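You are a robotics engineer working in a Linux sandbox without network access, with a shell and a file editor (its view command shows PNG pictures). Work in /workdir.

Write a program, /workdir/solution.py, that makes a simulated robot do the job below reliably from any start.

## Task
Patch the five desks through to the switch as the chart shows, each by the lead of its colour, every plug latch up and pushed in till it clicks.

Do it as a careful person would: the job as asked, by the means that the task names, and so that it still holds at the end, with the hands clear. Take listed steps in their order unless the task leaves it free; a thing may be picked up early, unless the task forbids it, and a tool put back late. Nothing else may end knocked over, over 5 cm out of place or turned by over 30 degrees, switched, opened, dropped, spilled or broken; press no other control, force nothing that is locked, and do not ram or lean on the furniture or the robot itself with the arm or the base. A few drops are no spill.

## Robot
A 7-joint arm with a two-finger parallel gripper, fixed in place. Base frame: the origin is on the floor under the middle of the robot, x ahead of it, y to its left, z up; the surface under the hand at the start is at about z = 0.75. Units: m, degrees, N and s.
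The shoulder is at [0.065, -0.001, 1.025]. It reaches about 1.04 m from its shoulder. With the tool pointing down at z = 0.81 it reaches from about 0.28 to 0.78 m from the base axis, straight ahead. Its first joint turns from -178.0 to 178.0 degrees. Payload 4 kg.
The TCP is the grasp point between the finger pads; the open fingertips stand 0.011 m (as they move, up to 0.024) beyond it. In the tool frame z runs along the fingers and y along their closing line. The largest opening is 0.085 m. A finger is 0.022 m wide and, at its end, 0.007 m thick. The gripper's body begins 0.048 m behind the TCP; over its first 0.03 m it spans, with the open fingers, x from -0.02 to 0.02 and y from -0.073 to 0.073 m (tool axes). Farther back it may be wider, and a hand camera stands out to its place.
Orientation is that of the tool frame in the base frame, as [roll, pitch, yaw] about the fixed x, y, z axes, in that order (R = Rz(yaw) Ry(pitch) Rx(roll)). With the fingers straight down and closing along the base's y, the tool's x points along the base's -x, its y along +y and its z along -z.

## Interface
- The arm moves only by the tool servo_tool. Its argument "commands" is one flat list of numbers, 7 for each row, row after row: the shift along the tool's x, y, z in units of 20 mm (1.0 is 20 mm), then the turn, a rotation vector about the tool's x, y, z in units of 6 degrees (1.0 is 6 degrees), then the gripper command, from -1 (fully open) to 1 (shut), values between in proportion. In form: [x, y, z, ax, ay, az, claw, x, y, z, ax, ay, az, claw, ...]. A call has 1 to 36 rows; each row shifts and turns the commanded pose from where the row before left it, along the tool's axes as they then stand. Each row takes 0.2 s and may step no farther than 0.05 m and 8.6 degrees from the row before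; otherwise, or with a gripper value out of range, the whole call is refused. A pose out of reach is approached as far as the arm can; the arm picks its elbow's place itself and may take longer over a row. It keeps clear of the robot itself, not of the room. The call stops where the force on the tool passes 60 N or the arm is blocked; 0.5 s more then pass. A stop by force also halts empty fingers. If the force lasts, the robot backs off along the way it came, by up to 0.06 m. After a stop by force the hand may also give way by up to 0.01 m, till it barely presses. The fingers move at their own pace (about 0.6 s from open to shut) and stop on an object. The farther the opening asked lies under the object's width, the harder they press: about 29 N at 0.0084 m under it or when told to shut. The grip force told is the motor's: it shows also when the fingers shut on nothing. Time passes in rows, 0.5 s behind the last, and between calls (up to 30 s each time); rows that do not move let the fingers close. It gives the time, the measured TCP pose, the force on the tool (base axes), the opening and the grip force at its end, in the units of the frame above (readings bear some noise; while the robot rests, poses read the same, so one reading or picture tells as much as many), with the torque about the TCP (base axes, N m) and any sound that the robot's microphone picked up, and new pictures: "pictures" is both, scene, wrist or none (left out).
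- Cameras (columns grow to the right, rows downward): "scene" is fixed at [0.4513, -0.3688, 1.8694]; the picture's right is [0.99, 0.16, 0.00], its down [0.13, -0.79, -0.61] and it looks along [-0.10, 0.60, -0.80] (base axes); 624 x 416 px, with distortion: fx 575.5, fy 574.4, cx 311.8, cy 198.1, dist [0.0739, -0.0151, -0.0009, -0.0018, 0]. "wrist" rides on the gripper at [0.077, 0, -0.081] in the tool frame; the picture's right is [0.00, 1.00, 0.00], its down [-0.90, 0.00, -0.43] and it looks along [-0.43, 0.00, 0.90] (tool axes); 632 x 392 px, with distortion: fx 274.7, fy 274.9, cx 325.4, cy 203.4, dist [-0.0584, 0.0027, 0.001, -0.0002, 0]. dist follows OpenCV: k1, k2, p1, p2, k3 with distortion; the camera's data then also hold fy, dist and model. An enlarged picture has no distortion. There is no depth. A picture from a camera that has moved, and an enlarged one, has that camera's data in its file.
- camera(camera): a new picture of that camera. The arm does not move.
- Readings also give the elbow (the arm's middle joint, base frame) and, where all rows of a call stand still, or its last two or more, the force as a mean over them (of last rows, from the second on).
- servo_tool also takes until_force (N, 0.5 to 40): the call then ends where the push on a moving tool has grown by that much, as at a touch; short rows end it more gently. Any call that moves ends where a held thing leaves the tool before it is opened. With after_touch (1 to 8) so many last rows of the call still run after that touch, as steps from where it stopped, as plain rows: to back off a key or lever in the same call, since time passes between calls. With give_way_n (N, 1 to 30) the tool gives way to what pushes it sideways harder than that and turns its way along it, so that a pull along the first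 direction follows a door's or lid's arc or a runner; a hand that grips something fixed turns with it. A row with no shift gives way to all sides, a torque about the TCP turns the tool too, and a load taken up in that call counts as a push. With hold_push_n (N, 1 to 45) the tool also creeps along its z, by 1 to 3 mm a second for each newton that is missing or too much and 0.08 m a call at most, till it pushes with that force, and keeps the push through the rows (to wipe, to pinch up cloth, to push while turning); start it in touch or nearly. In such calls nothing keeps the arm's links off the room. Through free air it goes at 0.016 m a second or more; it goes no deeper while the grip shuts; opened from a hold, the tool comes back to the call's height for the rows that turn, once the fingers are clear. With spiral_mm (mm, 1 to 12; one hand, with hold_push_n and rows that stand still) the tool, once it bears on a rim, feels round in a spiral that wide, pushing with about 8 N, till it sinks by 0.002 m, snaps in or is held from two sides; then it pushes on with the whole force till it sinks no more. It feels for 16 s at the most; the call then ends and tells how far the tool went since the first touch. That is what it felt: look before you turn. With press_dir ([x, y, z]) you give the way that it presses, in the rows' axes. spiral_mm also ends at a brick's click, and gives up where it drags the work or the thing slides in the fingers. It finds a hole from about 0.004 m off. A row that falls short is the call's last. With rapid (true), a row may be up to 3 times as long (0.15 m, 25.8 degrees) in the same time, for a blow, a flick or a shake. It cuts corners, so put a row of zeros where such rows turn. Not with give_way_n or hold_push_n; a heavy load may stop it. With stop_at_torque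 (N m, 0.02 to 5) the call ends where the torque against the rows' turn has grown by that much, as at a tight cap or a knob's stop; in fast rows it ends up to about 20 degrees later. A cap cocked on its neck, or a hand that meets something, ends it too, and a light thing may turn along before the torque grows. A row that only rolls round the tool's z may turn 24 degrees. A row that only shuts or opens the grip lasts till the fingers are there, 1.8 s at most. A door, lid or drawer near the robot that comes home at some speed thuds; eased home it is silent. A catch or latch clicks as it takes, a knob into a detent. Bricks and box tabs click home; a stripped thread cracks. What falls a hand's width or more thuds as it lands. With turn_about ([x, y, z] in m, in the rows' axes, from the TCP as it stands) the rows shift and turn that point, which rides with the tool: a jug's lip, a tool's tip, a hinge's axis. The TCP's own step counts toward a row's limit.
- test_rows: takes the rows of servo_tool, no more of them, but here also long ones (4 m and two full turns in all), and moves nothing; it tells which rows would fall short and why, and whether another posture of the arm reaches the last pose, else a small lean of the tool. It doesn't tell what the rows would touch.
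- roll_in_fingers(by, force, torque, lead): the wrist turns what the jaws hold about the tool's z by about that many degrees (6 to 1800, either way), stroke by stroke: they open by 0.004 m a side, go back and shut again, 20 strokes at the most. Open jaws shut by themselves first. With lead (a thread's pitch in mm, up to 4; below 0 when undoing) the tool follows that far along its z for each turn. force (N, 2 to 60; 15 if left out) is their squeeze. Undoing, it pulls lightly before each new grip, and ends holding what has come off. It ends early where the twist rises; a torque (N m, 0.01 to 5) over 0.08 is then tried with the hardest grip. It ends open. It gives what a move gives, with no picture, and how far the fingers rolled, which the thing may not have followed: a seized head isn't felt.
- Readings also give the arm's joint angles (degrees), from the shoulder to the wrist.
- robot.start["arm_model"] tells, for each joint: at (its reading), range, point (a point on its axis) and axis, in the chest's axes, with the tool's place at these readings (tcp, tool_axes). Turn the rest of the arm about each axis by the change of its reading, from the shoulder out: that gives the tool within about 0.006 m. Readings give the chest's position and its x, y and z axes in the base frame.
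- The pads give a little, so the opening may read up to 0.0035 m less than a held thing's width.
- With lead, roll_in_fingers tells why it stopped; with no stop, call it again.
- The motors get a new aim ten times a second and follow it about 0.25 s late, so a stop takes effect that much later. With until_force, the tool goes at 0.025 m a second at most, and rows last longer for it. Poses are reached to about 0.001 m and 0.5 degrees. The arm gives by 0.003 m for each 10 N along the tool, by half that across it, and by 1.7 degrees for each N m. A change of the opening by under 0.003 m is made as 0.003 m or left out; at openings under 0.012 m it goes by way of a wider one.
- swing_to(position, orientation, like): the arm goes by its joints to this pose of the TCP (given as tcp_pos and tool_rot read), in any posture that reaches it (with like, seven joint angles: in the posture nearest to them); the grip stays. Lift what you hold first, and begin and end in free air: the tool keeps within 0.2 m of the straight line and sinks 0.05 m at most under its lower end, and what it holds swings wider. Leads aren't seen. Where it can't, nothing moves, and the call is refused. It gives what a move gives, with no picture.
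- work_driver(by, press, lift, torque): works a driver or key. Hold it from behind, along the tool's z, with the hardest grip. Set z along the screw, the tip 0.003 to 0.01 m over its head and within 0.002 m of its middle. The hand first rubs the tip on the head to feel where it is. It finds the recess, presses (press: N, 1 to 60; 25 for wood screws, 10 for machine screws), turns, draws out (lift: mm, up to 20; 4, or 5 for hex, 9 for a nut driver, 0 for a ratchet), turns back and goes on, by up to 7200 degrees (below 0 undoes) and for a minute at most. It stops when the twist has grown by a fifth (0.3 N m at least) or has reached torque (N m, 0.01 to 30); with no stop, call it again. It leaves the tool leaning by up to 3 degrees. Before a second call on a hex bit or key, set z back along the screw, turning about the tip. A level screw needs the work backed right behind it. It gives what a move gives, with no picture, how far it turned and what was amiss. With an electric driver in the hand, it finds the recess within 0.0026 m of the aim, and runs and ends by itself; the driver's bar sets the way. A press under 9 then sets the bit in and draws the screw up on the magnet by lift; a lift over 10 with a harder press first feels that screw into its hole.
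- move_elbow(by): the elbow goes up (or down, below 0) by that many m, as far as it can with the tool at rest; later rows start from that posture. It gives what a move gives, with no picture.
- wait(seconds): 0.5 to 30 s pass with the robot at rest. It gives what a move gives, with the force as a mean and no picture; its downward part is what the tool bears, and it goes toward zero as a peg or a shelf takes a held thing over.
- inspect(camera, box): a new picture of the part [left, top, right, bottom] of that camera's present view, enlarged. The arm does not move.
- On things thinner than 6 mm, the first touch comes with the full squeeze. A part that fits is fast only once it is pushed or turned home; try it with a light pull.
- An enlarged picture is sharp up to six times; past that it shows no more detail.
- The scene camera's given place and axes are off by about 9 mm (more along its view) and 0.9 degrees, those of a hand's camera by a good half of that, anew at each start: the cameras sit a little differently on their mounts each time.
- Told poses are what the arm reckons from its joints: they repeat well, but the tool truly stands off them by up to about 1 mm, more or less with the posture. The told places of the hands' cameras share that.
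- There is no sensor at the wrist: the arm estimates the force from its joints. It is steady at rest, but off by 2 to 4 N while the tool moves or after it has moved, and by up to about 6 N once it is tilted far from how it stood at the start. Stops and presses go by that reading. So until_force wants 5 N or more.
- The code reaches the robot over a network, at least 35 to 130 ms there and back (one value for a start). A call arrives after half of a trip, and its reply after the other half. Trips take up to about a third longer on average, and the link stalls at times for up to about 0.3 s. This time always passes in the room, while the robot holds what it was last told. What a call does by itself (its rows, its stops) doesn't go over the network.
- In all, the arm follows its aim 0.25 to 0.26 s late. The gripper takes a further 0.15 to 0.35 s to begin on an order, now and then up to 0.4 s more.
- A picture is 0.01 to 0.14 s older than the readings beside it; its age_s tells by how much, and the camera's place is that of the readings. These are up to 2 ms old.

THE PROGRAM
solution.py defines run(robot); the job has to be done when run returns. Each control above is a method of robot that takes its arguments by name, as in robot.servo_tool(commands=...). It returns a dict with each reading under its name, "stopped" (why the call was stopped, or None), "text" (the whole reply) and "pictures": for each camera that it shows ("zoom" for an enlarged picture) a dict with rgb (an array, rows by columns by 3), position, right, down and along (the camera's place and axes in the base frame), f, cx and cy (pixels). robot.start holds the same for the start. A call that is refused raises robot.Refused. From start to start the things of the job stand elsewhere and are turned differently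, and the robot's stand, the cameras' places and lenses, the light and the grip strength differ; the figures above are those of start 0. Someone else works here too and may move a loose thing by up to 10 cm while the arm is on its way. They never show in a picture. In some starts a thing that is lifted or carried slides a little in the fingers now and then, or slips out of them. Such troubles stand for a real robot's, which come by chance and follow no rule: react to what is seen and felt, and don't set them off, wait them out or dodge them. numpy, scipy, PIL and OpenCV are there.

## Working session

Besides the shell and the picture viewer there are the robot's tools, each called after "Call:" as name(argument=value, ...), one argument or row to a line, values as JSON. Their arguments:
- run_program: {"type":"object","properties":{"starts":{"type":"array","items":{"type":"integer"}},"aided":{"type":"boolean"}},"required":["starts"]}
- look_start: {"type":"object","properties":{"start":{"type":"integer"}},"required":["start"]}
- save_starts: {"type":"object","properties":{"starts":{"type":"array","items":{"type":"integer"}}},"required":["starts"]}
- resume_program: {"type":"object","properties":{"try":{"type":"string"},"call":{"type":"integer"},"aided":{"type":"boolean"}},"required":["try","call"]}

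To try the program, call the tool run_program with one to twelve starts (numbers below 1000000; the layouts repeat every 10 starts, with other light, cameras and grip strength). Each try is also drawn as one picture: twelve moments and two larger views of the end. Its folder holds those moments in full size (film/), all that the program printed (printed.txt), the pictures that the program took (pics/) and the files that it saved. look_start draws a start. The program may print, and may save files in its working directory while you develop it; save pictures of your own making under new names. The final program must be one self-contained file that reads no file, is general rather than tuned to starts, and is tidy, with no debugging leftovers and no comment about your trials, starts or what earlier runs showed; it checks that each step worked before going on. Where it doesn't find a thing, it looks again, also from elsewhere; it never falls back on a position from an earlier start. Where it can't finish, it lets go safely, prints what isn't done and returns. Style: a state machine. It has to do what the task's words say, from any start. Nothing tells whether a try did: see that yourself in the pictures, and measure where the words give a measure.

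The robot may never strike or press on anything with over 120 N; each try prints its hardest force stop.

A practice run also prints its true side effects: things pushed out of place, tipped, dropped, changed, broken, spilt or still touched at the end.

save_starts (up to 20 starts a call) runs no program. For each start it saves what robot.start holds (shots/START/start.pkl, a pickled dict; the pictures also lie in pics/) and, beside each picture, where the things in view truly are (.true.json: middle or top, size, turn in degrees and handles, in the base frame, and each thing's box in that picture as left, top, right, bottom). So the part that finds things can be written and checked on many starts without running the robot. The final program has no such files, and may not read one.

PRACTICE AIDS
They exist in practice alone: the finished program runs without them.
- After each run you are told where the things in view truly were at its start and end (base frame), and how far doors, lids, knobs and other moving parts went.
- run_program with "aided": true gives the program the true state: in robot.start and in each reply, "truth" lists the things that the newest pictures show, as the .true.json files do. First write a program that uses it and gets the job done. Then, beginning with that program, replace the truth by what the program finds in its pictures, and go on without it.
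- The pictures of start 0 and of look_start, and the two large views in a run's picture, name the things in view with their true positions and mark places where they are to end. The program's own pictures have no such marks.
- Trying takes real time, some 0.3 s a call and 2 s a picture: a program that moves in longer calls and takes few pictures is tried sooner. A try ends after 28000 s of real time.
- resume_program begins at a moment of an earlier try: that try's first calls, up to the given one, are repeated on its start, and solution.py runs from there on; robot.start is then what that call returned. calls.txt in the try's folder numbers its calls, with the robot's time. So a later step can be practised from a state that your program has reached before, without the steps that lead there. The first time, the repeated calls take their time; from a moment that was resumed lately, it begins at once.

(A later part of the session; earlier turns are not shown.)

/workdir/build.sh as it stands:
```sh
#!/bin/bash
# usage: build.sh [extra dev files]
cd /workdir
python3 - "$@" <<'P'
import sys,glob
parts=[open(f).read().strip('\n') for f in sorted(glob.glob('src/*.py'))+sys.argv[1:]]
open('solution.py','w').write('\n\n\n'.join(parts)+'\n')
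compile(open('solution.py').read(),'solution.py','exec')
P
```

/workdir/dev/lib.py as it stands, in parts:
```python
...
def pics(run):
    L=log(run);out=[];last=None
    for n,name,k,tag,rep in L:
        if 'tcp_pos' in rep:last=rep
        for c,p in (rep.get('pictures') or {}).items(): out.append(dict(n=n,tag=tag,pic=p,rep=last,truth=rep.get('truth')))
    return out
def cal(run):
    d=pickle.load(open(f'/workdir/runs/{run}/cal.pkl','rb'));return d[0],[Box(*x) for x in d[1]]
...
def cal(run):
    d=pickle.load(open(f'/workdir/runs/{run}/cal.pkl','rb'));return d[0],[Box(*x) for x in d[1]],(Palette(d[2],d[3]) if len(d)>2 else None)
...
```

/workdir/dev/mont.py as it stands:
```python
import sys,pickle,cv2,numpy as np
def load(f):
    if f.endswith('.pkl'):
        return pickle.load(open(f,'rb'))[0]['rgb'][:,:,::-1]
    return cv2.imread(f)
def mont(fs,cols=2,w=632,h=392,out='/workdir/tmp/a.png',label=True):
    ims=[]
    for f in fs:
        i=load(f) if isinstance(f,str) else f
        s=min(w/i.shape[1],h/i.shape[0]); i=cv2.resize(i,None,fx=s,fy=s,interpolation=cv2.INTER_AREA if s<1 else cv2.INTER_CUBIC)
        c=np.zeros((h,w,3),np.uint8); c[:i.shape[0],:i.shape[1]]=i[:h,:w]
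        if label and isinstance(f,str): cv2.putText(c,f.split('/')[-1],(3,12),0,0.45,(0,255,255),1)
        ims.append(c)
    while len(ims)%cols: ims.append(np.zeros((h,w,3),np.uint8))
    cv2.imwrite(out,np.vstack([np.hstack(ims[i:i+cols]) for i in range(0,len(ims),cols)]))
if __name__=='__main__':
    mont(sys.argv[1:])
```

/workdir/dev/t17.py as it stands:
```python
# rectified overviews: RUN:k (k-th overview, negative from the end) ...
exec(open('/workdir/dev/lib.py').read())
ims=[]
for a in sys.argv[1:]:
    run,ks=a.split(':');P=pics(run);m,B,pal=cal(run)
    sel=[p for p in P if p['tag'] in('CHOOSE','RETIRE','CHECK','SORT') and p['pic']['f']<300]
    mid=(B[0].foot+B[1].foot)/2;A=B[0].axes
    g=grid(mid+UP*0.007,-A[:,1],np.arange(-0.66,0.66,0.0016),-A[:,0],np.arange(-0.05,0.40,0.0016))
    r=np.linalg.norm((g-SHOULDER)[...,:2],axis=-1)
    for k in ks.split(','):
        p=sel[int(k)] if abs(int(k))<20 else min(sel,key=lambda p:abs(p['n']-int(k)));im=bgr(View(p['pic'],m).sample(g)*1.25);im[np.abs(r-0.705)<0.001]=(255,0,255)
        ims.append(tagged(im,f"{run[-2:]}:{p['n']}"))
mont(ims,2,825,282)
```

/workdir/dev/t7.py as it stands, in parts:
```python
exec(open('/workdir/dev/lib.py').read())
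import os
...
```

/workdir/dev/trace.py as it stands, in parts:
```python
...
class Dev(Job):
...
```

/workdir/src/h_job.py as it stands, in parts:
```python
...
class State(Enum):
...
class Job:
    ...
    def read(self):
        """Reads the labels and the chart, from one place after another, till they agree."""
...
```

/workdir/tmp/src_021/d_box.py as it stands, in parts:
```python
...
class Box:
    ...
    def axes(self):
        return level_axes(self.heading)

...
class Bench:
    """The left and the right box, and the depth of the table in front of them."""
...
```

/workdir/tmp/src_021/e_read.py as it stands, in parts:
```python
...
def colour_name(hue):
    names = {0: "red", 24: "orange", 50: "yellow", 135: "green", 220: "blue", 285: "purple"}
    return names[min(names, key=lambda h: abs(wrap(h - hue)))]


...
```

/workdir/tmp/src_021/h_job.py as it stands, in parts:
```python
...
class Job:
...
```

View /workdir/tmp/a.png

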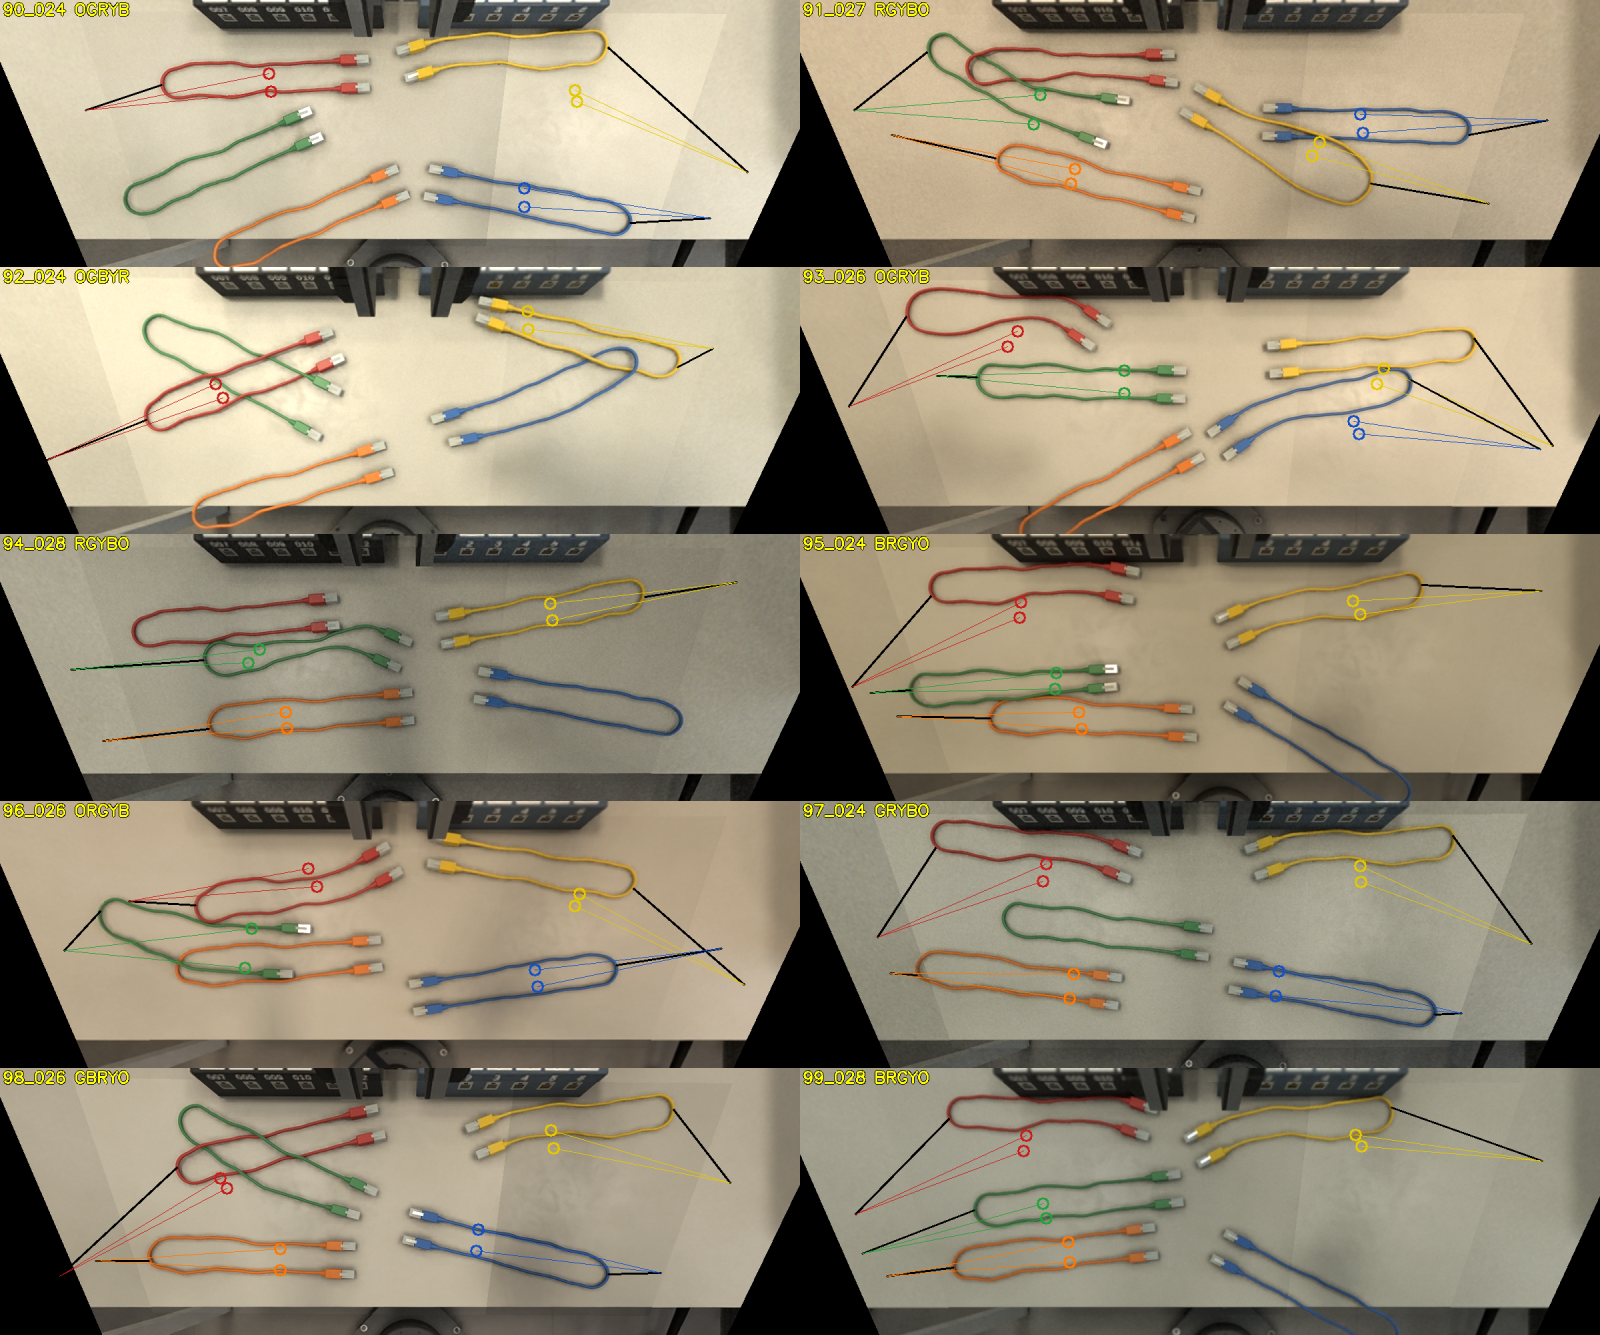

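```bash
cd /workdir && cat > dev/x6.py <<'EOF'
Job.pick = lambda s: State.DONE
Dev_step = Dev.step
def _step(s, state):
    return State.DONE if state is State.PICK else Dev_step(s, state)
Dev.step = _step
EOF
./build.sh dev/hook.py dev/trace.py dev/x6.py && python3 -c "import solution"
```

```text
(no output)
```

Call:
run_program(
  starts=[90,91,92,93,94,95,96,97,98,99],
  aided=true,
)

```text
start 90: the program ran to its end; ended at 230 s after 115 calls; force stops 0; side effects: none; picture: runs/022_start90/film.png
truly, at the start (base frame, m): yellow patch lead middle [0.587, 0.305, 0.753]; yellow plug middle [0.453, 0.385, 0.756], turned 62.0 degrees; yellow plug middle [0.472, 0.422, 0.756], turned 62.0 degrees; blue patch lead middle [0.447, 0.111, 0.753]; blue plug middle [0.34, 0.232, 0.756], turned 34.0 degrees; blue plug middle [0.375, 0.255, 0.756], turned 34.0 degrees; red patch lead middle [0.26, 0.569, 0.753]; red plug middle [0.363, 0.444, 0.756], turned -133.0 degrees; red plug middle [0.392, 0.475, 0.756], turned -133.0 degrees; green patch lead middle [0.116, 0.514, 0.753]; green plug middle [0.257, 0.434, 0.756], turned -112.0 degrees; green plug middle [0.272, 0.473, 0.756], turned -112.0 degrees; orange patch lead middle [0.147, 0.363, 0.752]; orange plug middle [0.287, 0.282, 0.756], turned -113.0 degrees; orange plug middle [0.303, 0.321, 0.756], turned -113.0 degrees
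truly, at the end (base frame, m): yellow patch lead middle [0.631, 0.012, 0.753]; yellow plug middle [0.542, 0.138, 0.756], turned 25.0 degrees; yellow plug middle [0.603, 0.179, 0.756], turned 37.0 degrees; blue patch lead middle [0.578, -0.074, 0.666]; blue plug middle [0.585, -0.106, 0.418], turned 104.0 degrees; blue plug middle [0.529, 0.129, 0.757], turned -18.0 degrees; red patch lead middle [0.108, 0.66, 0.753]; red plug middle [0.206, 0.529, 0.756], turned -125.0 degrees; red plug middle [0.278, 0.618, 0.756], turned -116.0 degrees; green patch lead middle [0.116, 0.514, 0.753]; green plug middle [0.257, 0.434, 0.756], turned -112.0 degrees; green plug middle [0.272, 0.473, 0.756], turned -112.0 degrees; orange patch lead middle [0.147, 0.363, 0.752]; orange plug middle [0.287, 0.282, 0.756], turned -113.0 degrees; orange plug middle [0.303, 0.321, 0.756], turned -113.0 degrees
Not done: yellow lead in 007
Not done: yellow lead in 2
Not done: blue lead in 008
Not done: blue lead in 1
Not done: red lead in 009
Not done: red lead in 4
Not done: green lead in 010
Not done: green lead in 3
Not done: orange lead in 012
Not done: orange lead in 6

start 91: the program ran to its end; ended at 210 s after 111 calls; force stops 0; side effects: none; picture: runs/022_start91/film.png
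truly, at the start (base frame, m): yellow patch lead middle [0.483, 0.253, 0.754]; yellow plug middle [0.414, 0.399, 0.756], turned 16.0 degrees; yellow plug middle [0.454, 0.41, 0.756], turned 16.0 degrees; blue patch lead middle [0.61, 0.191, 0.753]; blue plug middle [0.484, 0.293, 0.756], turned 44.0 degrees; blue plug middle [0.514, 0.322, 0.756], turned 44.0 degrees; red patch lead middle [0.318, 0.61, 0.754]; red plug middle [0.416, 0.478, 0.756], turned -143.0 degrees; red plug middle [0.44, 0.51, 0.756], turned -135.0 degrees; green patch lead middle [0.246, 0.644, 0.754]; green plug middle [0.28, 0.49, 0.756], turned -155.0 degrees; green plug middle [0.346, 0.51, 0.756], turned -142.0 degrees; orange patch lead middle [0.226, 0.466, 0.753]; orange plug middle [0.292, 0.318, 0.756], turned -149.0 degrees; orange plug middle [0.327, 0.34, 0.756], turned -148.0 degrees
truly, at the end (base frame, m): yellow patch lead middle [0.591, 0.0, 0.752]; yellow plug middle [0.508, 0.153, 0.756], turned 25.0 degrees; yellow plug middle [0.589, 0.154, 0.756], turned 8.0 degrees; blue patch lead middle [0.615, 0.108, 0.753]; blue plug middle [0.508, 0.234, 0.756], turned 19.0 degrees; blue plug middle [0.585, 0.269, 0.756], turned 32.0 degrees; red patch lead middle [0.267, 0.656, 0.755]; red plug middle [0.366, 0.525, 0.756], turned -131.0 degrees; red plug middle [0.398, 0.564, 0.756], turned -138.0 degrees; green patch lead middle [0.229, 0.669, 0.754]; green plug middle [0.241, 0.51, 0.756], turned -158.0 degrees; green plug middle [0.319, 0.525, 0.756], turned -153.0 degrees; orange patch lead middle [0.13, 0.604, 0.753]; orange plug middle [0.164, 0.441, 0.756], turned -149.0 degrees; orange plug middle [0.238, 0.482, 0.756], turned -157.0 degrees
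Not done: yellow lead in 007
Not done: yellow lead in 2
Not done: blue lead in 008
Not done: blue lead in 1
Not done: red lead in 009
Not done: red lead in 4
Not done: green lead in 010
Not done: green lead in 3
Not done: orange lead in 012
Not done: orange lead in 6

start 92: the program ran to its end; ended at 194 s after 99 calls; force stops 0; side effects: none; picture: runs/022_start92/film.png
truly, at the start (base frame, m): yellow patch lead middle [0.67, 0.162, 0.754]; yellow plug middle [0.58, 0.294, 0.756], turned 25.0 degrees; yellow plug middle [0.604, 0.31, 0.756], turned 33.0 degrees; blue patch lead middle [0.577, 0.153, 0.754]; blue plug middle [0.429, 0.2, 0.756], turned 57.0 degrees; blue plug middle [0.436, 0.244, 0.756], turned 62.0 degrees; red patch lead middle [0.224, 0.513, 0.755]; red plug middle [0.362, 0.427, 0.756], turned -112.0 degrees; red plug middle [0.378, 0.467, 0.757], turned -115.0 degrees; green patch lead middle [0.252, 0.547, 0.753]; green plug middle [0.269, 0.382, 0.756], turned -164.0 degrees; green plug middle [0.337, 0.407, 0.758], turned -161.0 degrees; orange patch lead middle [0.163, 0.35, 0.752]; orange plug middle [0.294, 0.256, 0.756], turned -118.0 degrees; orange plug middle [0.314, 0.293, 0.756], turned -118.0 degrees; patch chart middle [0.672, 0.562, 0.883], turned -45.0 degrees
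truly, at the end (base frame, m): yellow patch lead middle [0.67, -0.021, 0.754]; yellow plug middle [0.6, 0.119, 0.756], turned 4.0 degrees; yellow plug middle [0.703, 0.154, 0.756], turned 8.0 degrees; blue patch lead middle [0.594, -0.084, 0.75]; blue plug middle [0.511, 0.066, 0.756], turned 23.0 degrees; blue plug middle [0.591, 0.073, 0.756], turned 12.0 degrees; red patch lead middle [0.075, 0.579, 0.754]; red plug middle [0.2, 0.457, 0.756], turned -121.0 degrees; red plug middle [0.234, 0.557, 0.757], turned -118.0 degrees; green patch lead middle [0.174, 0.587, 0.754]; green plug middle [0.142, 0.421, 0.756], turned 178.0 degrees; green plug middle [0.16, 0.437, 0.759], turned 167.0 degrees; orange patch lead middle [0.163, 0.35, 0.752]; orange plug middle [0.294, 0.256, 0.756], turned -118.0 degrees; orange plug middle [0.314, 0.293, 0.756], turned -118.0 degrees
Not done: yellow lead in 007
Not done: yellow lead in 2
Not done: blue lead in 008
Not done: blue lead in 1
Not done: red lead in 009
Not done: red lead in 4
Not done: green lead in 010
Not done: green lead in 3
Not done: orange lead in 012
Not done: orange lead in 6

start 93: the program ran to its end; ended at 175 s after 87 calls; force stops 0; side effects: none; picture: runs/022_start93/film.png
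truly, at the start (base frame, m): yellow patch lead middle [0.553, 0.195, 0.753]; yellow plug middle [0.417, 0.283, 0.756], turned 50.0 degrees; yellow plug middle [0.444, 0.315, 0.756], turned 50.0 degrees; blue patch lead middle [0.434, 0.209, 0.753]; blue plug middle [0.287, 0.254, 0.756], turned 80.0 degrees; blue plug middle [0.294, 0.295, 0.756], turned 80.0 degrees; red patch lead middle [0.166, 0.67, 0.753]; red plug middle [0.233, 0.539, 0.756], turned -169.0 degrees; red plug middle [0.274, 0.547, 0.756], turned -169.0 degrees; green patch lead middle [0.168, 0.513, 0.753]; green plug middle [0.263, 0.382, 0.756], turned -137.0 degrees; green plug middle [0.293, 0.411, 0.756], turned -137.0 degrees; orange patch lead middle [0.067, 0.356, 0.749]; orange plug middle [0.214, 0.291, 0.756], turned -107.0 degrees; orange plug middle [0.226, 0.331, 0.756], turned -107.0 degrees; patch chart middle [0.567, 0.595, 0.883], turned -46.0 degrees
truly, at the end (base frame, m): yellow patch lead middle [0.559, 0.03, 0.756]; yellow plug middle [0.512, 0.171, 0.757], turned 7.0 degrees; yellow plug middle [0.522, 0.196, 0.757], turned 15.0 degrees; blue patch lead middle [0.577, 0.033, 0.753]; blue plug middle [0.422, 0.101, 0.756], turned 65.0 degrees; blue plug middle [0.48, 0.149, 0.756], turned 74.0 degrees; red patch lead middle [0.131, 0.687, 0.753]; red plug middle [0.203, 0.569, 0.756], turned -154.0 degrees; red plug middle [0.256, 0.565, 0.756], turned -162.0 degrees; green patch lead middle [0.123, 0.56, 0.753]; green plug middle [0.204, 0.417, 0.756], turned -131.0 degrees; green plug middle [0.261, 0.473, 0.756], turned -142.0 degrees; orange patch lead middle [0.067, 0.356, 0.749]; orange plug middle [0.214, 0.291, 0.756], turned -107.0 degrees; orange plug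 middle [0.226, 0.331, 0.756], turned -107.0 degrees
Not done: yellow lead in 007
Not done: yellow lead in 2
Not done: blue lead in 008
Not done: blue lead in 1
Not done: red lead in 009
Not done: red lead in 4
Not done: green lead in 010
Not done: green lead in 3
Not done: orange lead in 012
Not done: orange lead in 6

start 94: the program ran to its end; ended at 181 s after 89 calls; force stops 0; side effects: none; picture: runs/022_start94/film.png
truly, at the start (base frame, m): yellow patch lead middle [0.635, 0.203, 0.753]; yellow plug middle [0.49, 0.276, 0.756], turned 56.0 degrees; yellow plug middle [0.514, 0.311, 0.756], turned 56.0 degrees; blue patch lead middle [0.571, 0.059, 0.753]; blue plug middle [0.461, 0.178, 0.756], turned 35.0 degrees; blue plug middle [0.495, 0.202, 0.756], turned 35.0 degrees; red patch lead middle [0.252, 0.555, 0.753]; red plug middle [0.362, 0.436, 0.756], turned -130.0 degrees; red plug middle [0.389, 0.468, 0.756], turned -130.0 degrees; green patch lead middle [0.301, 0.451, 0.753]; green plug middle [0.39, 0.334, 0.756], turned -159.0 degrees; green plug middle [0.429, 0.349, 0.756], turned -159.0 degrees; orange patch lead middle [0.232, 0.377, 0.753]; orange plug middle [0.34, 0.257, 0.756], turned -130.0 degrees; orange plug middle [0.367, 0.289, 0.756], turned -130.0 degrees
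truly, at the end (base frame, m): yellow patch lead middle [0.722, 0.087, 0.753]; yellow plug middle [0.589, 0.163, 0.756], turned 46.0 degrees; yellow plug middle [0.608, 0.213, 0.756], turned 47.0 degrees; blue patch lead middle [0.571, 0.059, 0.753]; blue plug middle [0.461, 0.178, 0.756], turned 35.0 degrees; blue plug middle [0.495, 0.202, 0.756], turned 35.0 degrees; red patch lead middle [0.148, 0.643, 0.753]; red plug middle [0.257, 0.522, 0.756], turned -119.0 degrees; red plug middle [0.31, 0.596, 0.756], turned -126.0 degrees; green patch lead middle [0.3, 0.45, 0.753]; green plug middle [0.39, 0.334, 0.756], turned -159.0 degrees; green plug middle [0.429, 0.349, 0.756], turned -159.0 degrees; orange patch lead middle [0.089, 0.498, 0.753]; orange plug middle [0.179, 0.35, 0.756], turned -129.0 degrees; orange plug middle [0.246, 0.447, 0.756], turned -130.0 degrees
Not done: yellow lead in 007
Not done: yellow lead in 2
Not done: blue lead in 008
Not done: blue lead in 1
Not done: red lead in 009
Not done: red lead in 4
Not done: green lead in 010
Not done: green lead in 3
Not done: orange lead in 012
Not done: orange lead in 6

start 95: the program ran to its end; ended at 202 s after 100 calls; force stops 0; side effects: none; picture: runs/022_start95/film.png
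truly, at the start (base frame, m): yellow patch lead middle [0.603, -0.126, 0.753]; yellow plug middle [0.546, 0.02, 0.756], turned 24.0 degrees; yellow plug middle [0.584, 0.037, 0.756], turned 24.0 degrees; blue patch lead middle [0.37, -0.124, 0.752]; blue plug middle [0.434, 0.024, 0.756], turned -31.0 degrees; blue plug middle [0.47, 0.003, 0.756], turned -31.0 degrees; red patch lead middle [0.632, 0.365, 0.753]; red plug middle [0.608, 0.21, 0.756], turned 169.0 degrees; red plug middle [0.649, 0.202, 0.756], turned 169.0 degrees; green patch lead middle [0.475, 0.395, 0.754]; green plug middle [0.472, 0.235, 0.756], turned -175.0 degrees; green plug middle [0.499, 0.234, 0.756], turned -178.0 degrees; orange patch lead middle [0.427, 0.279, 0.753]; orange plug middle [0.399, 0.116, 0.756], turned 177.0 degrees; orange plug middle [0.441, 0.122, 0.756], turned 176.0 degrees
truly, at the end (base frame, m): yellow patch lead middle [0.613, -0.308, 0.753]; yellow plug middle [0.545, -0.157, 0.756], turned 17.0 degrees; yellow plug middle [0.648, -0.144, 0.756], turned 16.0 degrees; blue patch lead middle [0.37, -0.124, 0.752]; blue plug middle [0.434, 0.024, 0.756], turned -31.0 degrees; blue plug middle [0.47, 0.003, 0.756], turned -31.0 degrees; red patch lead middle [0.522, 0.49, 0.754]; red plug middle [0.553, 0.341, 0.756], turned -168.0 degrees; red plug middle [0.596, 0.337, 0.756], turned -166.0 degrees; green patch lead middle [0.477, 0.402, 0.753]; green plug middle [0.483, 0.248, 0.756], turned -170.0 degrees; green plug middle [0.499, 0.236, 0.756], turned -178.0 degrees; orange patch lead middle [0.405, 0.499, 0.754]; orange plug middle [0.364, 0.33, 0.756], turned -177.0 degrees; orange plug middle [0.447, 0.352, 0.756], turned 172.0 degrees
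Not done: yellow lead in 007
Not done: yellow lead in 2
Not done: blue lead in 008
Not done: blue lead in 1
Not done: red lead in 009
Not done: red lead in 4
Not done: green lead in 010
Not done: green lead in 3
Not done: orange lead in 012
Not done: orange lead in 6

start 96: the program ran to its end; ended at 176 s after 87 calls; force stops 0; side effects: none; picture: runs/022_start96/film.png
truly, at the start (base frame, m): yellow patch lead middle [0.563, 0.216, 0.753]; yellow plug middle [0.451, 0.333, 0.756], turned 36.0 degrees; yellow plug middle [0.485, 0.358, 0.756], turned 36.0 degrees; blue patch lead middle [0.427, 0.118, 0.753]; blue plug middle [0.285, 0.196, 0.756], turned 54.0 degrees; blue plug middle [0.31, 0.23, 0.756], turned 54.0 degrees; red patch lead middle [0.245, 0.482, 0.753]; red plug middle [0.376, 0.382, 0.756], turned -108.0 degrees; red plug middle [0.389, 0.422, 0.756], turned -108.0 degrees; green patch lead middle [0.097, 0.541, 0.754]; green plug middle [0.158, 0.399, 0.756], turned -136.0 degrees; green plug middle [0.225, 0.428, 0.756], turned -137.0 degrees; orange patch lead middle [0.151, 0.429, 0.753]; orange plug middle [0.258, 0.309, 0.756], turned -128.0 degrees; orange plug middle [0.286, 0.34, 0.756], turned -132.0 degrees
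truly, at the end (base frame, m): yellow patch lead middle [0.634, 0.013, 0.756]; yellow plug middle [0.546, 0.153, 0.757], turned 14.0 degrees; yellow plug middle [0.641, 0.181, 0.756], turned 18.0 degrees; blue patch lead middle [0.594, 0.0, 0.753]; blue plug middle [0.42, 0.042, 0.756], turned 54.0 degrees; blue plug middle [0.518, 0.153, 0.756], turned 49.0 degrees; red patch lead middle [0.166, 0.554, 0.755]; red plug middle [0.267, 0.426, 0.756], turned -113.0 degrees; red plug middle [0.323, 0.5, 0.756], turned -115.0 degrees; green patch lead middle [0.092, 0.54, 0.754]; green plug middle [0.158, 0.399, 0.756], turned -136.0 degrees; green plug middle [0.222, 0.429, 0.756], turned -133.0 degrees; orange patch lead middle [0.151, 0.429, 0.753]; orange plug middle [0.258, 0.309, 0.756], turned -128.0 degrees; orange plug middle [0.286, 0.34, 0.756], turned -132.0 degrees
Not done: yellow lead in 007
Not done: yellow lead in 2
Not done: blue lead in 008
Not done: blue lead in 1
Not done: red lead in 009
Not done: red lead in 4
Not done: green lead in 010
Not done: green lead in 3
Not done: orange lead in 012
Not done: orange lead in 6

start 97: the program ran to its end; ended at 195 s after 101 calls; force stops 0; side effects: none; picture: runs/022_start97/film.png
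truly, at the start (base frame, m): yellow patch lead middle [0.537, 0.365, 0.753]; yellow plug middle [0.403, 0.443, 0.756], turned 65.0 degrees; yellow plug middle [0.421, 0.481, 0.756], turned 65.0 degrees; blue patch lead middle [0.356, 0.221, 0.753]; blue plug middle [0.247, 0.341, 0.756], turned 35.0 degrees; blue plug middle [0.282, 0.365, 0.756], turned 35.0 degrees; red patch lead middle [0.162, 0.746, 0.753]; red plug middle [0.233, 0.607, 0.756], turned -156.0 degrees; red plug middle [0.272, 0.624, 0.756], turned -156.0 degrees; green patch lead middle [0.148, 0.579, 0.753]; green plug middle [0.229, 0.439, 0.756], turned -142.0 degrees; green plug middle [0.262, 0.465, 0.756], turned -142.0 degrees; orange patch lead middle [0.001, 0.623, 0.753]; orange plug middle [0.082, 0.483, 0.756], turned -143.0 degrees; orange plug middle [0.115, 0.509, 0.756], turned -143.0 degrees
truly, at the end (base frame, m): yellow patch lead middle [0.561, 0.156, 0.753]; yellow plug middle [0.463, 0.278, 0.756], turned 31.0 degrees; yellow plug middle [0.54, 0.326, 0.756], turned 36.0 degrees; blue patch lead middle [0.388, 0.185, 0.753]; blue plug middle [0.264, 0.29, 0.756], turned 28.0 degrees; blue plug middle [0.322, 0.334, 0.756], turned 45.0 degrees; red patch lead middle [0.028, 0.74, 0.753]; red plug middle [0.148, 0.652, 0.756], turned -126.0 degrees; red plug middle [0.185, 0.671, 0.756], turned -127.0 degrees; green patch lead middle [0.148, 0.579, 0.753]; green plug middle [0.229, 0.439, 0.756], turned -142.0 degrees; green plug middle [0.262, 0.465, 0.756], turned -142.0 degrees; orange patch lead middle [-0.039, 0.638, 0.753]; orange plug middle [0.035, 0.508, 0.756], turned -131.0 degrees; orange plug middle [0.089, 0.523, 0.756], turned -137.0 degrees
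Not done: yellow lead in 007
Not done: yellow lead in 2
Not done: blue lead in 008
Not done: blue lead in 1
Not done: red lead in 009
Not done: red lead in 4
Not done: green lead in 010
Not done: green lead in 3
Not done: orange lead in 012
Not done: orange lead in 6

start 98: the program ran to its end; ended at 197 s after 102 calls; force stops 0; side effects: none; picture: runs/022_start98/film.png
truly, at the start (base frame, m): yellow patch lead middle [0.625, 0.266, 0.753]; yellow plug middle [0.486, 0.336, 0.756], turned 67.0 degrees; yellow plug middle [0.503, 0.375, 0.756], turned 67.0 degrees; blue patch lead middle [0.41, 0.187, 0.753]; blue plug middle [0.309, 0.313, 0.756], turned 31.0 degrees; blue plug middle [0.345, 0.335, 0.756], turned 31.0 degrees; red patch lead middle [0.239, 0.582, 0.754]; red plug middle [0.365, 0.48, 0.756], turned -122.0 degrees; red plug middle [0.385, 0.515, 0.756], turned -123.0 degrees; green patch lead middle [0.227, 0.583, 0.755]; green plug middle [0.261, 0.43, 0.756], turned -151.0 degrees; green plug middle [0.307, 0.438, 0.756], turned -159.0 degrees; orange patch lead middle [0.095, 0.501, 0.753]; orange plug middle [0.188, 0.37, 0.756], turned -137.0 degrees; orange plug middle [0.219, 0.398, 0.756], turned -137.0 degrees
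truly, at the end (base frame, m): yellow patch lead middle [0.661, 0.103, 0.753]; yellow plug middle [0.553, 0.227, 0.756], turned 31.0 degrees; yellow plug middle [0.647, 0.271, 0.756], turned 38.0 degrees; blue patch lead middle [0.474, 0.124, 0.753]; blue plug middle [0.342, 0.235, 0.756], turned 32.0 degrees; blue plug middle [0.428, 0.275, 0.756], turned 43.0 degrees; red patch lead middle [0.025, 0.647, 0.755]; red plug middle [0.166, 0.575, 0.756], turned -110.0 degrees; red plug middle [0.183, 0.605, 0.756], turned -112.0 degrees; green patch lead middle [0.044, 0.632, 0.757]; green plug middle [0.151, 0.516, 0.756], turned -129.0 degrees; green plug middle [0.169, 0.527, 0.756], turned -134.0 degrees; orange patch lead middle [0.028, 0.56, 0.753]; orange plug middle [0.1, 0.414, 0.756], turned -131.0 degrees; orange plug middle [0.172, 0.472, 0.756], turned -140.0 degrees
Not done: yellow lead in 007
Not done: yellow lead in 2
Not done: blue lead in 008
Not done: blue lead in 1
Not done: red lead in 009
Not done: red lead in 4
Not done: green lead in 010
Not done: green lead in 3
Not done: orange lead in 012
Not done: orange lead in 6

start 99: the program ran to its end; ended at 214 s after 104 calls; force stops 0; side effects: none; picture: runs/022_start99/film.png
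truly, at the start (base frame, m): yellow patch lead middle [0.625, -0.08, 0.753]; yellow plug middle [0.57, 0.064, 0.756], turned 28.0 degrees; yellow plug middle [0.608, 0.083, 0.756], turned 28.0 degrees; blue patch lead middle [0.35, -0.108, 0.75]; blue plug middle [0.407, 0.044, 0.756], turned -28.0 degrees; blue plug middle [0.444, 0.024, 0.756], turned -28.0 degrees; red patch lead middle [0.64, 0.338, 0.753]; red plug middle [0.608, 0.187, 0.756], turned 161.0 degrees; red plug middle [0.647, 0.173, 0.756], turned 161.0 degrees; green patch lead middle [0.503, 0.298, 0.753]; green plug middle [0.499, 0.136, 0.756], turned -174.0 degrees; green plug middle [0.541, 0.14, 0.756], turned -174.0 degrees; orange patch lead middle [0.421, 0.335, 0.753]; orange plug middle [0.42, 0.174, 0.756], turned -173.0 degrees; orange plug middle [0.461, 0.179, 0.756], turned -173.0 degrees
truly, at the end (base frame, m): yellow patch lead middle [0.582, -0.311, 0.753]; yellow plug middle [0.548, -0.153, 0.756], turned 10.0 degrees; yellow plug middle [0.655, -0.157, 0.756], turned 2.0 degrees; blue patch lead middle [0.35, -0.108, 0.75]; blue plug middle [0.407, 0.044, 0.756], turned -28.0 degrees; blue plug middle [0.444, 0.024, 0.756], turned -28.0 degrees; red patch lead middle [0.526, 0.477, 0.753]; red plug middle [0.54, 0.323, 0.756], turned -178.0 degrees; red plug middle [0.595, 0.326, 0.756], turned -174.0 degrees; green patch lead middle [0.451, 0.485, 0.755]; green plug middle [0.466, 0.34, 0.756], turned -157.0 degrees; green plug middle [0.489, 0.318, 0.756], turned -173.0 degrees; orange patch lead middle [0.401, 0.443, 0.753]; orange plug middle [0.383, 0.277, 0.756], turned -170.0 degrees; orange plug middle [0.456, 0.293, 0.756], turned -175.0 degrees
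Not done: yellow lead in 007
Not done: yellow lead in 2
Not done: blue lead in 008
Not done: blue lead in 1
Not done: red lead in 009
Not done: red lead in 4
Not done: green lead in 010
Not done: green lead in 3
Not done: orange lead in 012
Not done: orange lead in 6
```

```bash
cd /workdir && python3 dev/t17.py $(for k in 90 91 92 93 94 95 96 97 98 99; do echo 022_start$k:-1; done) && for k in 90 94; do grep -v "calibrated\|chart" runs/022_start$k/notes.txt | cut -c1-150; done
```

```text
    [24] order 4 3 2 0 1 [0.0, 0.0, 1.7, 10.5, 1.7] [0.0, 0.0, 24.1, 24.0, 17.4] [set(), set(), set(), set(), set()]
    [24] shunt 2 [-86.7 357.1  24.5] [-124.2  471.1   54.5] 5 0 [[-97.5 193.2]
 [-69.9 196.9]]
    [31] touched -0.0008 shut 0.0039
    [35] SHUNT -> CHOOSE
    [40] order 4 3 2 0 1 [0.0, 0.0, 3.7, 11.0, 1.7] [0.0, 0.0, 6.0, 24.0, 17.4] [set(), set(), set(), set(), set()]
    [40] shunt 1 [-294.6 -345.    24.5] [-287.2 -464.8   54.5] 5 0 [[-242.  -186.8]
 [-270.4 -186.1]]
    [46] touched -0.0007 shut 0.0039
    [50] SHUNT -> CHOOSE
    [55] order 4 3 2 0 1 [0.0, 0.0, 3.7, 11.0, 4.2] [0.0, 0.0, 6.0, 24.0, 8.3] [set(), set(), set(), set(), set()]
    [55] shunt 0 [ -32.5 -310.6   26.9] [-219.2 -519.3   56.9] -27 24 [[-112.9 -265.8]
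 [ -95.8 -262.8]]
    [61] touched -0.0007 shut 0.0036
    [65] SHUNT -> CHOOSE
    [70] order 4 3 2 1 0 [0.0, 0.0, 3.7, 5.2, 4.6] [0.0, 0.0, 6.0, 8.3, 4.6] [set(), set(), set(), set(), set()]
    [70] shunt 2 [-137.1  465.6   26.9] [-151.9  523.8   56.9] 0 24 [[-131.4  250.8]
 [ -39.2  275.2]]
    [76] touched -0.0006 shut 0.0036
    [80] SHUNT -> CHOOSE
    [85] order 4 3 2 1 0 [0.0, 0.0, 6.0, 5.6, 5.0] [0.0, 0.0, 6.0, 8.3, 5.0] [set(), set(), set(), set(), set()]
    [85] shunt 1 [-293.  -466.3   24.5] [-230.1 -515.7   54.5] 13 0 [[-202.7 -241.2]
 [-302.7 -252.4]]
    [91] touched -0.0008 shut 0.0039
    [95] SHUNT -> CHOOSE
    [100] order 4 3 2 0 1 [0.0, 0.0, 6.0, 4.5, 6.0] [0.0, 0.0, 6.0, 5.1, 6.0] [set(), set(), set(), set(), set()]
    [100] shunt 0 [-221.7 -511.8   24.5] [-257.6 -529.3   54.5] -5 0 [[-123.9 -278.1]
 [-162.8 -278.2]]
    [106] touched -0.0007 shut 0.0039
    [110] SHUNT -> CHOOSE
    [115] order 4 3 2 0 1 [0.0, 0.0, 6.0, 0.0, 6.0] [0.0, 0.0, 6.0, 0.0, 6.0] [set(), set(), set(), set(), set()]
time 229.9 calls 115 rounds 7
   [5] SHORT ["row 4 (row 4: the arm would meet the robot's body; short by 0.037 m and 4.0 degrees)"]
    [28] order 3 2 0 1 4 [0.0, 1.6, 1.9, 0.5, 1.5] [0.0, 12.0, 20.2, 0.5, 39.5] [set(), set(), set(), set(), set()]
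    [28] shunt 4 [-249.2  287.    24.5] [-267.6  466.1   54.5] 0 0 [[-228.2  191.5]
 [-250.4  189.5]]
    [35] touched -0.0004 shut 0.0039
    [39] SHUNT -> CHOOSE
    [44] order 3 2 0 1 4 [0.0, 1.9, 2.3, 0.4, 1.3] [0.0, 12.0, 20.2, 0.4, 1.3] [set(), set(), set(), set(), set()]
    [44] shunt 2 [-110.1  399.6   24.5] [-78.2 472.9  54.5] -7 0 [[-98.  197.9]
 [-65.2 194.7]]
    [50] touched -0.0004 shut 0.0039
    [54] SHUNT -> CHOOSE
    [59] order 3 1 2 0 4 [0.0, 0.0, 6.2, 2.3, 1.5] [0.0, 0.0, 18.0, 24.0, 1.5] [set(), set(), set(), set(), set()]
    [59] shunt 0 [ -50.2 -367.3   26.9] [ -62.5 -506.7   56.9] -6 24 [[ -70.1 -224.2]
 [ -96.5 -226.7]]
    [65] touched -0.0003 shut 0.0039
    [69] SHUNT -> CHOOSE
    [74] order 3 1 2 0 4 [0.0, 0.0, 6.2, 0.3, 1.5] [0.0, 0.0, 18.0, 0.3, 1.5] [set(), set(), set(), set(), set()]
    [74] shunt 2 [-77.  470.4  24.5] [-134.   526.5   54.5] 10 0 [[-111.8  254.8]
 [ -53.8  267.5]]
    [80] touched -0.0003 shut 0.0039
    [84] SHUNT -> CHOOSE
    [89] order 3 1 2 0 4 [0.0, 0.0, 6.0, 0.3, 1.5] [0.0, 0.0, 6.0, 0.3, 1.5] [set(), set(), set(), set(), set()]
time 180.1 calls 89 rounds 5
```

View /workdir/tmp/a.png

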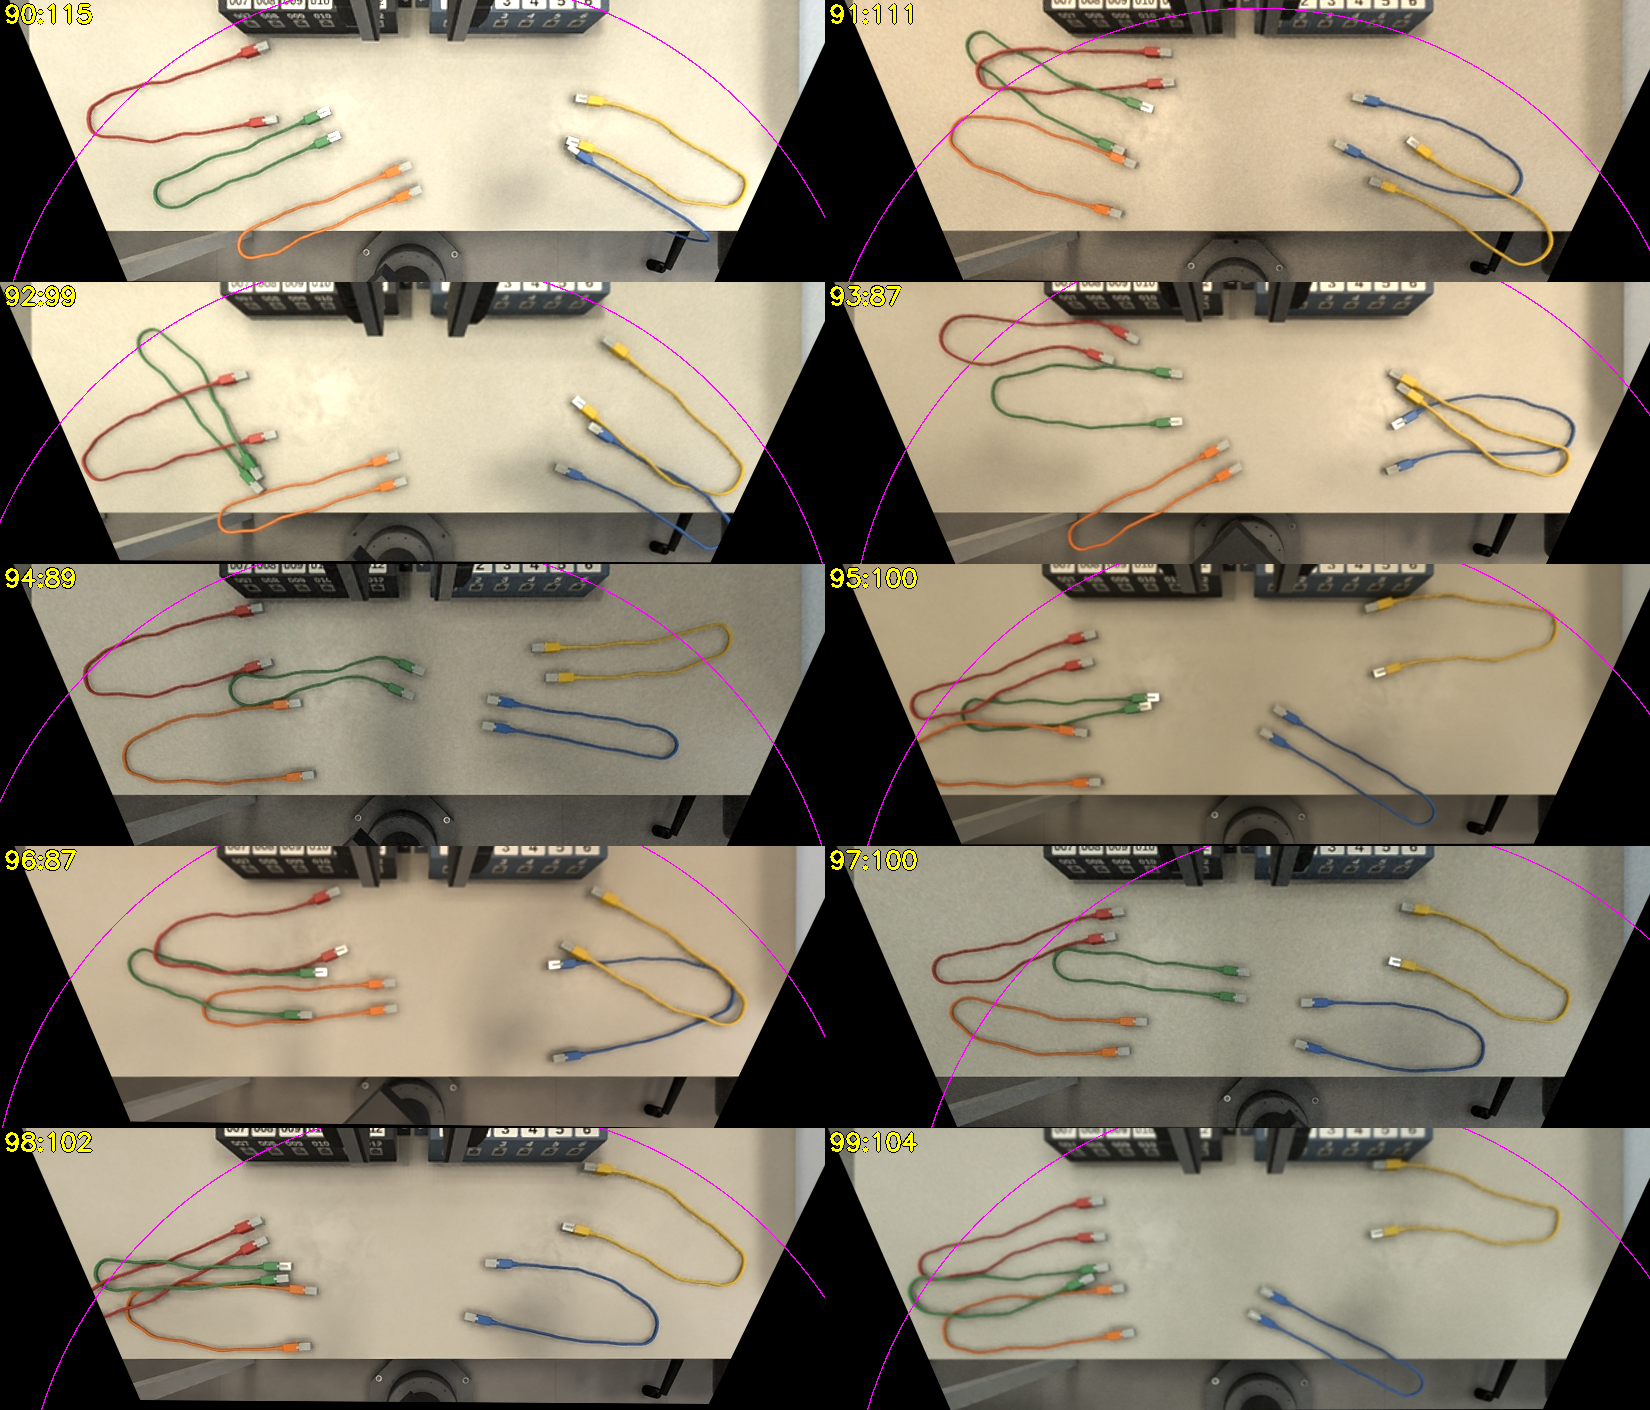

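```bash
cd /workdir && cat > dev/t18.py <<'EOF'
# each shunt: plan against truth
exec(open('/workdir/dev/lib.py').read())
import re
for run in sys.argv[1:]:
    P=[p for p in pics(run) if p['truth'] and p['pic']['f']<300];m,B,pal=cal(run);b=Bench(B)
    txt=open(f'/workdir/runs/{run}/notes.txt').read().replace('\n [',' [')
    for l in txt.split('\n'):
        if ' shunt ' not in l: continue
        v=[float(x) for x in re.findall(r'-?\d+\.?\d*',l)];n,lead=int(v[0]),int(v[1]);g=np.array(v[2:4]);h=np.array(v[5:7]);turn,lean=v[8:10];sp=np.array(v[10:14]).reshape(2,2)
        def pl(p): return np.array([(np.array(t['centre'])-b.middle)@b.axes[:,:2]*1e3 for t in p['truth'] if t['name']==colour_name(pal.hues[lead])+' plug'])
        a=pl([p for p in P if p['n']<=n][-1]);later=[p for p in P if p['n']>n]
        if not later: continue
        z=pl(later[0])
        if len(a)<2 or len(z)<2: print(run[-2:],'YBRGO'[lead],'lost');continue
        print(run[-2:],'YBRGO'[lead],f'lean {lean:.0f} d {np.linalg.norm(h-g):.0f} turn {turn:.0f} gap {np.linalg.norm(a[0]-a[1]):.0f}->{np.linalg.norm(z[0]-z[1]):.0f} mid err',(z.mean(0)-sp.mean(0)).round())
EOF
python3 dev/t18.py runs/022* 2>/dev/null; python3 dev/t18.py $(cd runs; ls -d 022*) | sort -k4,4n -k6,6n
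```

```text
90 Y lean 0 d 40 turn -5 gap 46->73 mid err [-3.  1.]
92 Y lean 0 d 40 turn 2 gap 29->56 mid err [-4. -3.]
95 O lean 0 d 40 turn 4 gap 93->86 mid err [-6. -8.]
95 O lean 0 d 40 turn 4 gap 98->93 mid err [-5. -2.]
96 B lean 0 d 40 turn 0 gap 130->146 mid err [-2.  6.]
97 B lean 0 d 40 turn 2 gap 42->73 mid err [-2. -4.]
97 Y lean 0 d 40 turn -2 gap 73->91 mid err [-3.  9.]
98 Y lean 0 d 40 turn -4 gap 79->104 mid err [2. 5.]
93 G lean 0 d 60 turn 0 gap 42->80 mid err [-1.  2.]
90 B lean 0 d 80 turn 13 gap 118->242 mid err [  -8. -123.]
94 R lean 0 d 80 turn -7 gap 42->73 mid err [5. 1.]
94 R lean 0 d 80 turn 10 gap 73->91 mid err [14. -0.]
98 B lean 0 d 80 turn 4 gap 42->95 mid err [  8. -10.]
98 O lean 0 d 80 turn 0 gap 42->92 mid err [-8.  4.]
91 B lean 0 d 100 turn -16 gap 43->85 mid err [ 6. -7.]
96 R lean 0 d 100 turn -4 gap 42->93 mid err [-4.  5.]
99 O lean 0 d 100 turn 0 gap 41->91 mid err [1. 6.]
90 B lean 0 d 120 turn 5 gap 42->118 mid err [ 2. -8.]
90 R lean 0 d 120 turn 5 gap 42->116 mid err [11.  6.]
95 O lean 0 d 140 turn 0 gap 42->98 mid err [-7.  4.]
91 O lean 0 d 160 turn 0 gap 41->85 mid err [-22.  10.]
92 R lean 0 d 160 turn 0 gap 43->106 mid err [-7.  0.]
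92 Y lean 0 d 160 turn -24 gap 82->109 mid err [4. 1.]
96 B lean 0 d 160 turn 0 gap 42->130 mid err [12. -7.]
98 Y lean 0 d 160 turn -24 gap 43->79 mid err [15. -6.]
92 B lean 0 d 180 turn -20 gap 44->121 mid err [-9. -7.]
94 O lean 0 d 180 turn 0 gap 42->118 mid err [7. 6.]
95 Y lean 0 d 180 turn -7 gap 42->104 mid err [4. 0.]
92 B lean 0 d 200 turn -28 gap 43->44 mid err [ -7. 144.]
97 Y lean 0 d 200 turn -28 gap 42->73 mid err [-5.  1.]
93 B lean 0 d 220 turn -16 gap 42->124 mid err [ 3. -4.]
96 Y lean 0 d 220 turn -16 gap 42->99 mid err [ 23. -15.]
99 Y lean 0 d 240 turn -17 gap 42->107 mid err [ 7. -0.]
93 R lean 24 d 40 turn 0 gap 42->53 mid err [ -6. -11.]
97 O lean 24 d 40 turn 0 gap 42->56 mid err [-17.  -6.]
99 G lean 24 d 40 turn 0 gap 27->32 mid err [ 0. -1.]
90 R lean 24 d 60 turn 0 gap 116->114 mid err [ -2. -13.]
91 G lean 24 d 120 turn 19 gap 105->105 mid err [-18. -78.]
91 G lean 24 d 120 turn 19 gap 105->105 mid err [-19. -78.]
91 R lean 24 d 120 turn 0 gap 40->40 mid err [   4. -126.]
91 R lean 24 d 120 turn 0 gap 40->50 mid err [  8. -57.]
94 Y lean 24 d 140 turn -6 gap 42->53 mid err [-22.   1.]
97 R lean 24 d 160 turn 24 gap 43->42 mid err [-10. -16.]
99 G lean 24 d 160 turn 0 gap 42->27 mid err [-10. -18.]
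95 R lean 24 d 180 turn 20 gap 42->45 mid err [-17. -14.]
93 Y lean 24 d 200 turn -28 gap 43->27 mid err [11. -1.]
99 R lean 24 d 200 turn 22 gap 41->58 mid err [-24. -17.]
98 R lean 24 d 220 turn 8 gap 40->34 mid err [4. 1.]
91 Y lean 24 d 260 turn 18 gap 41->101 mid err [4. 3.]
90 Y lean 24 d 280 turn -27 gap 42->48 mid err [-28.  16.]
```

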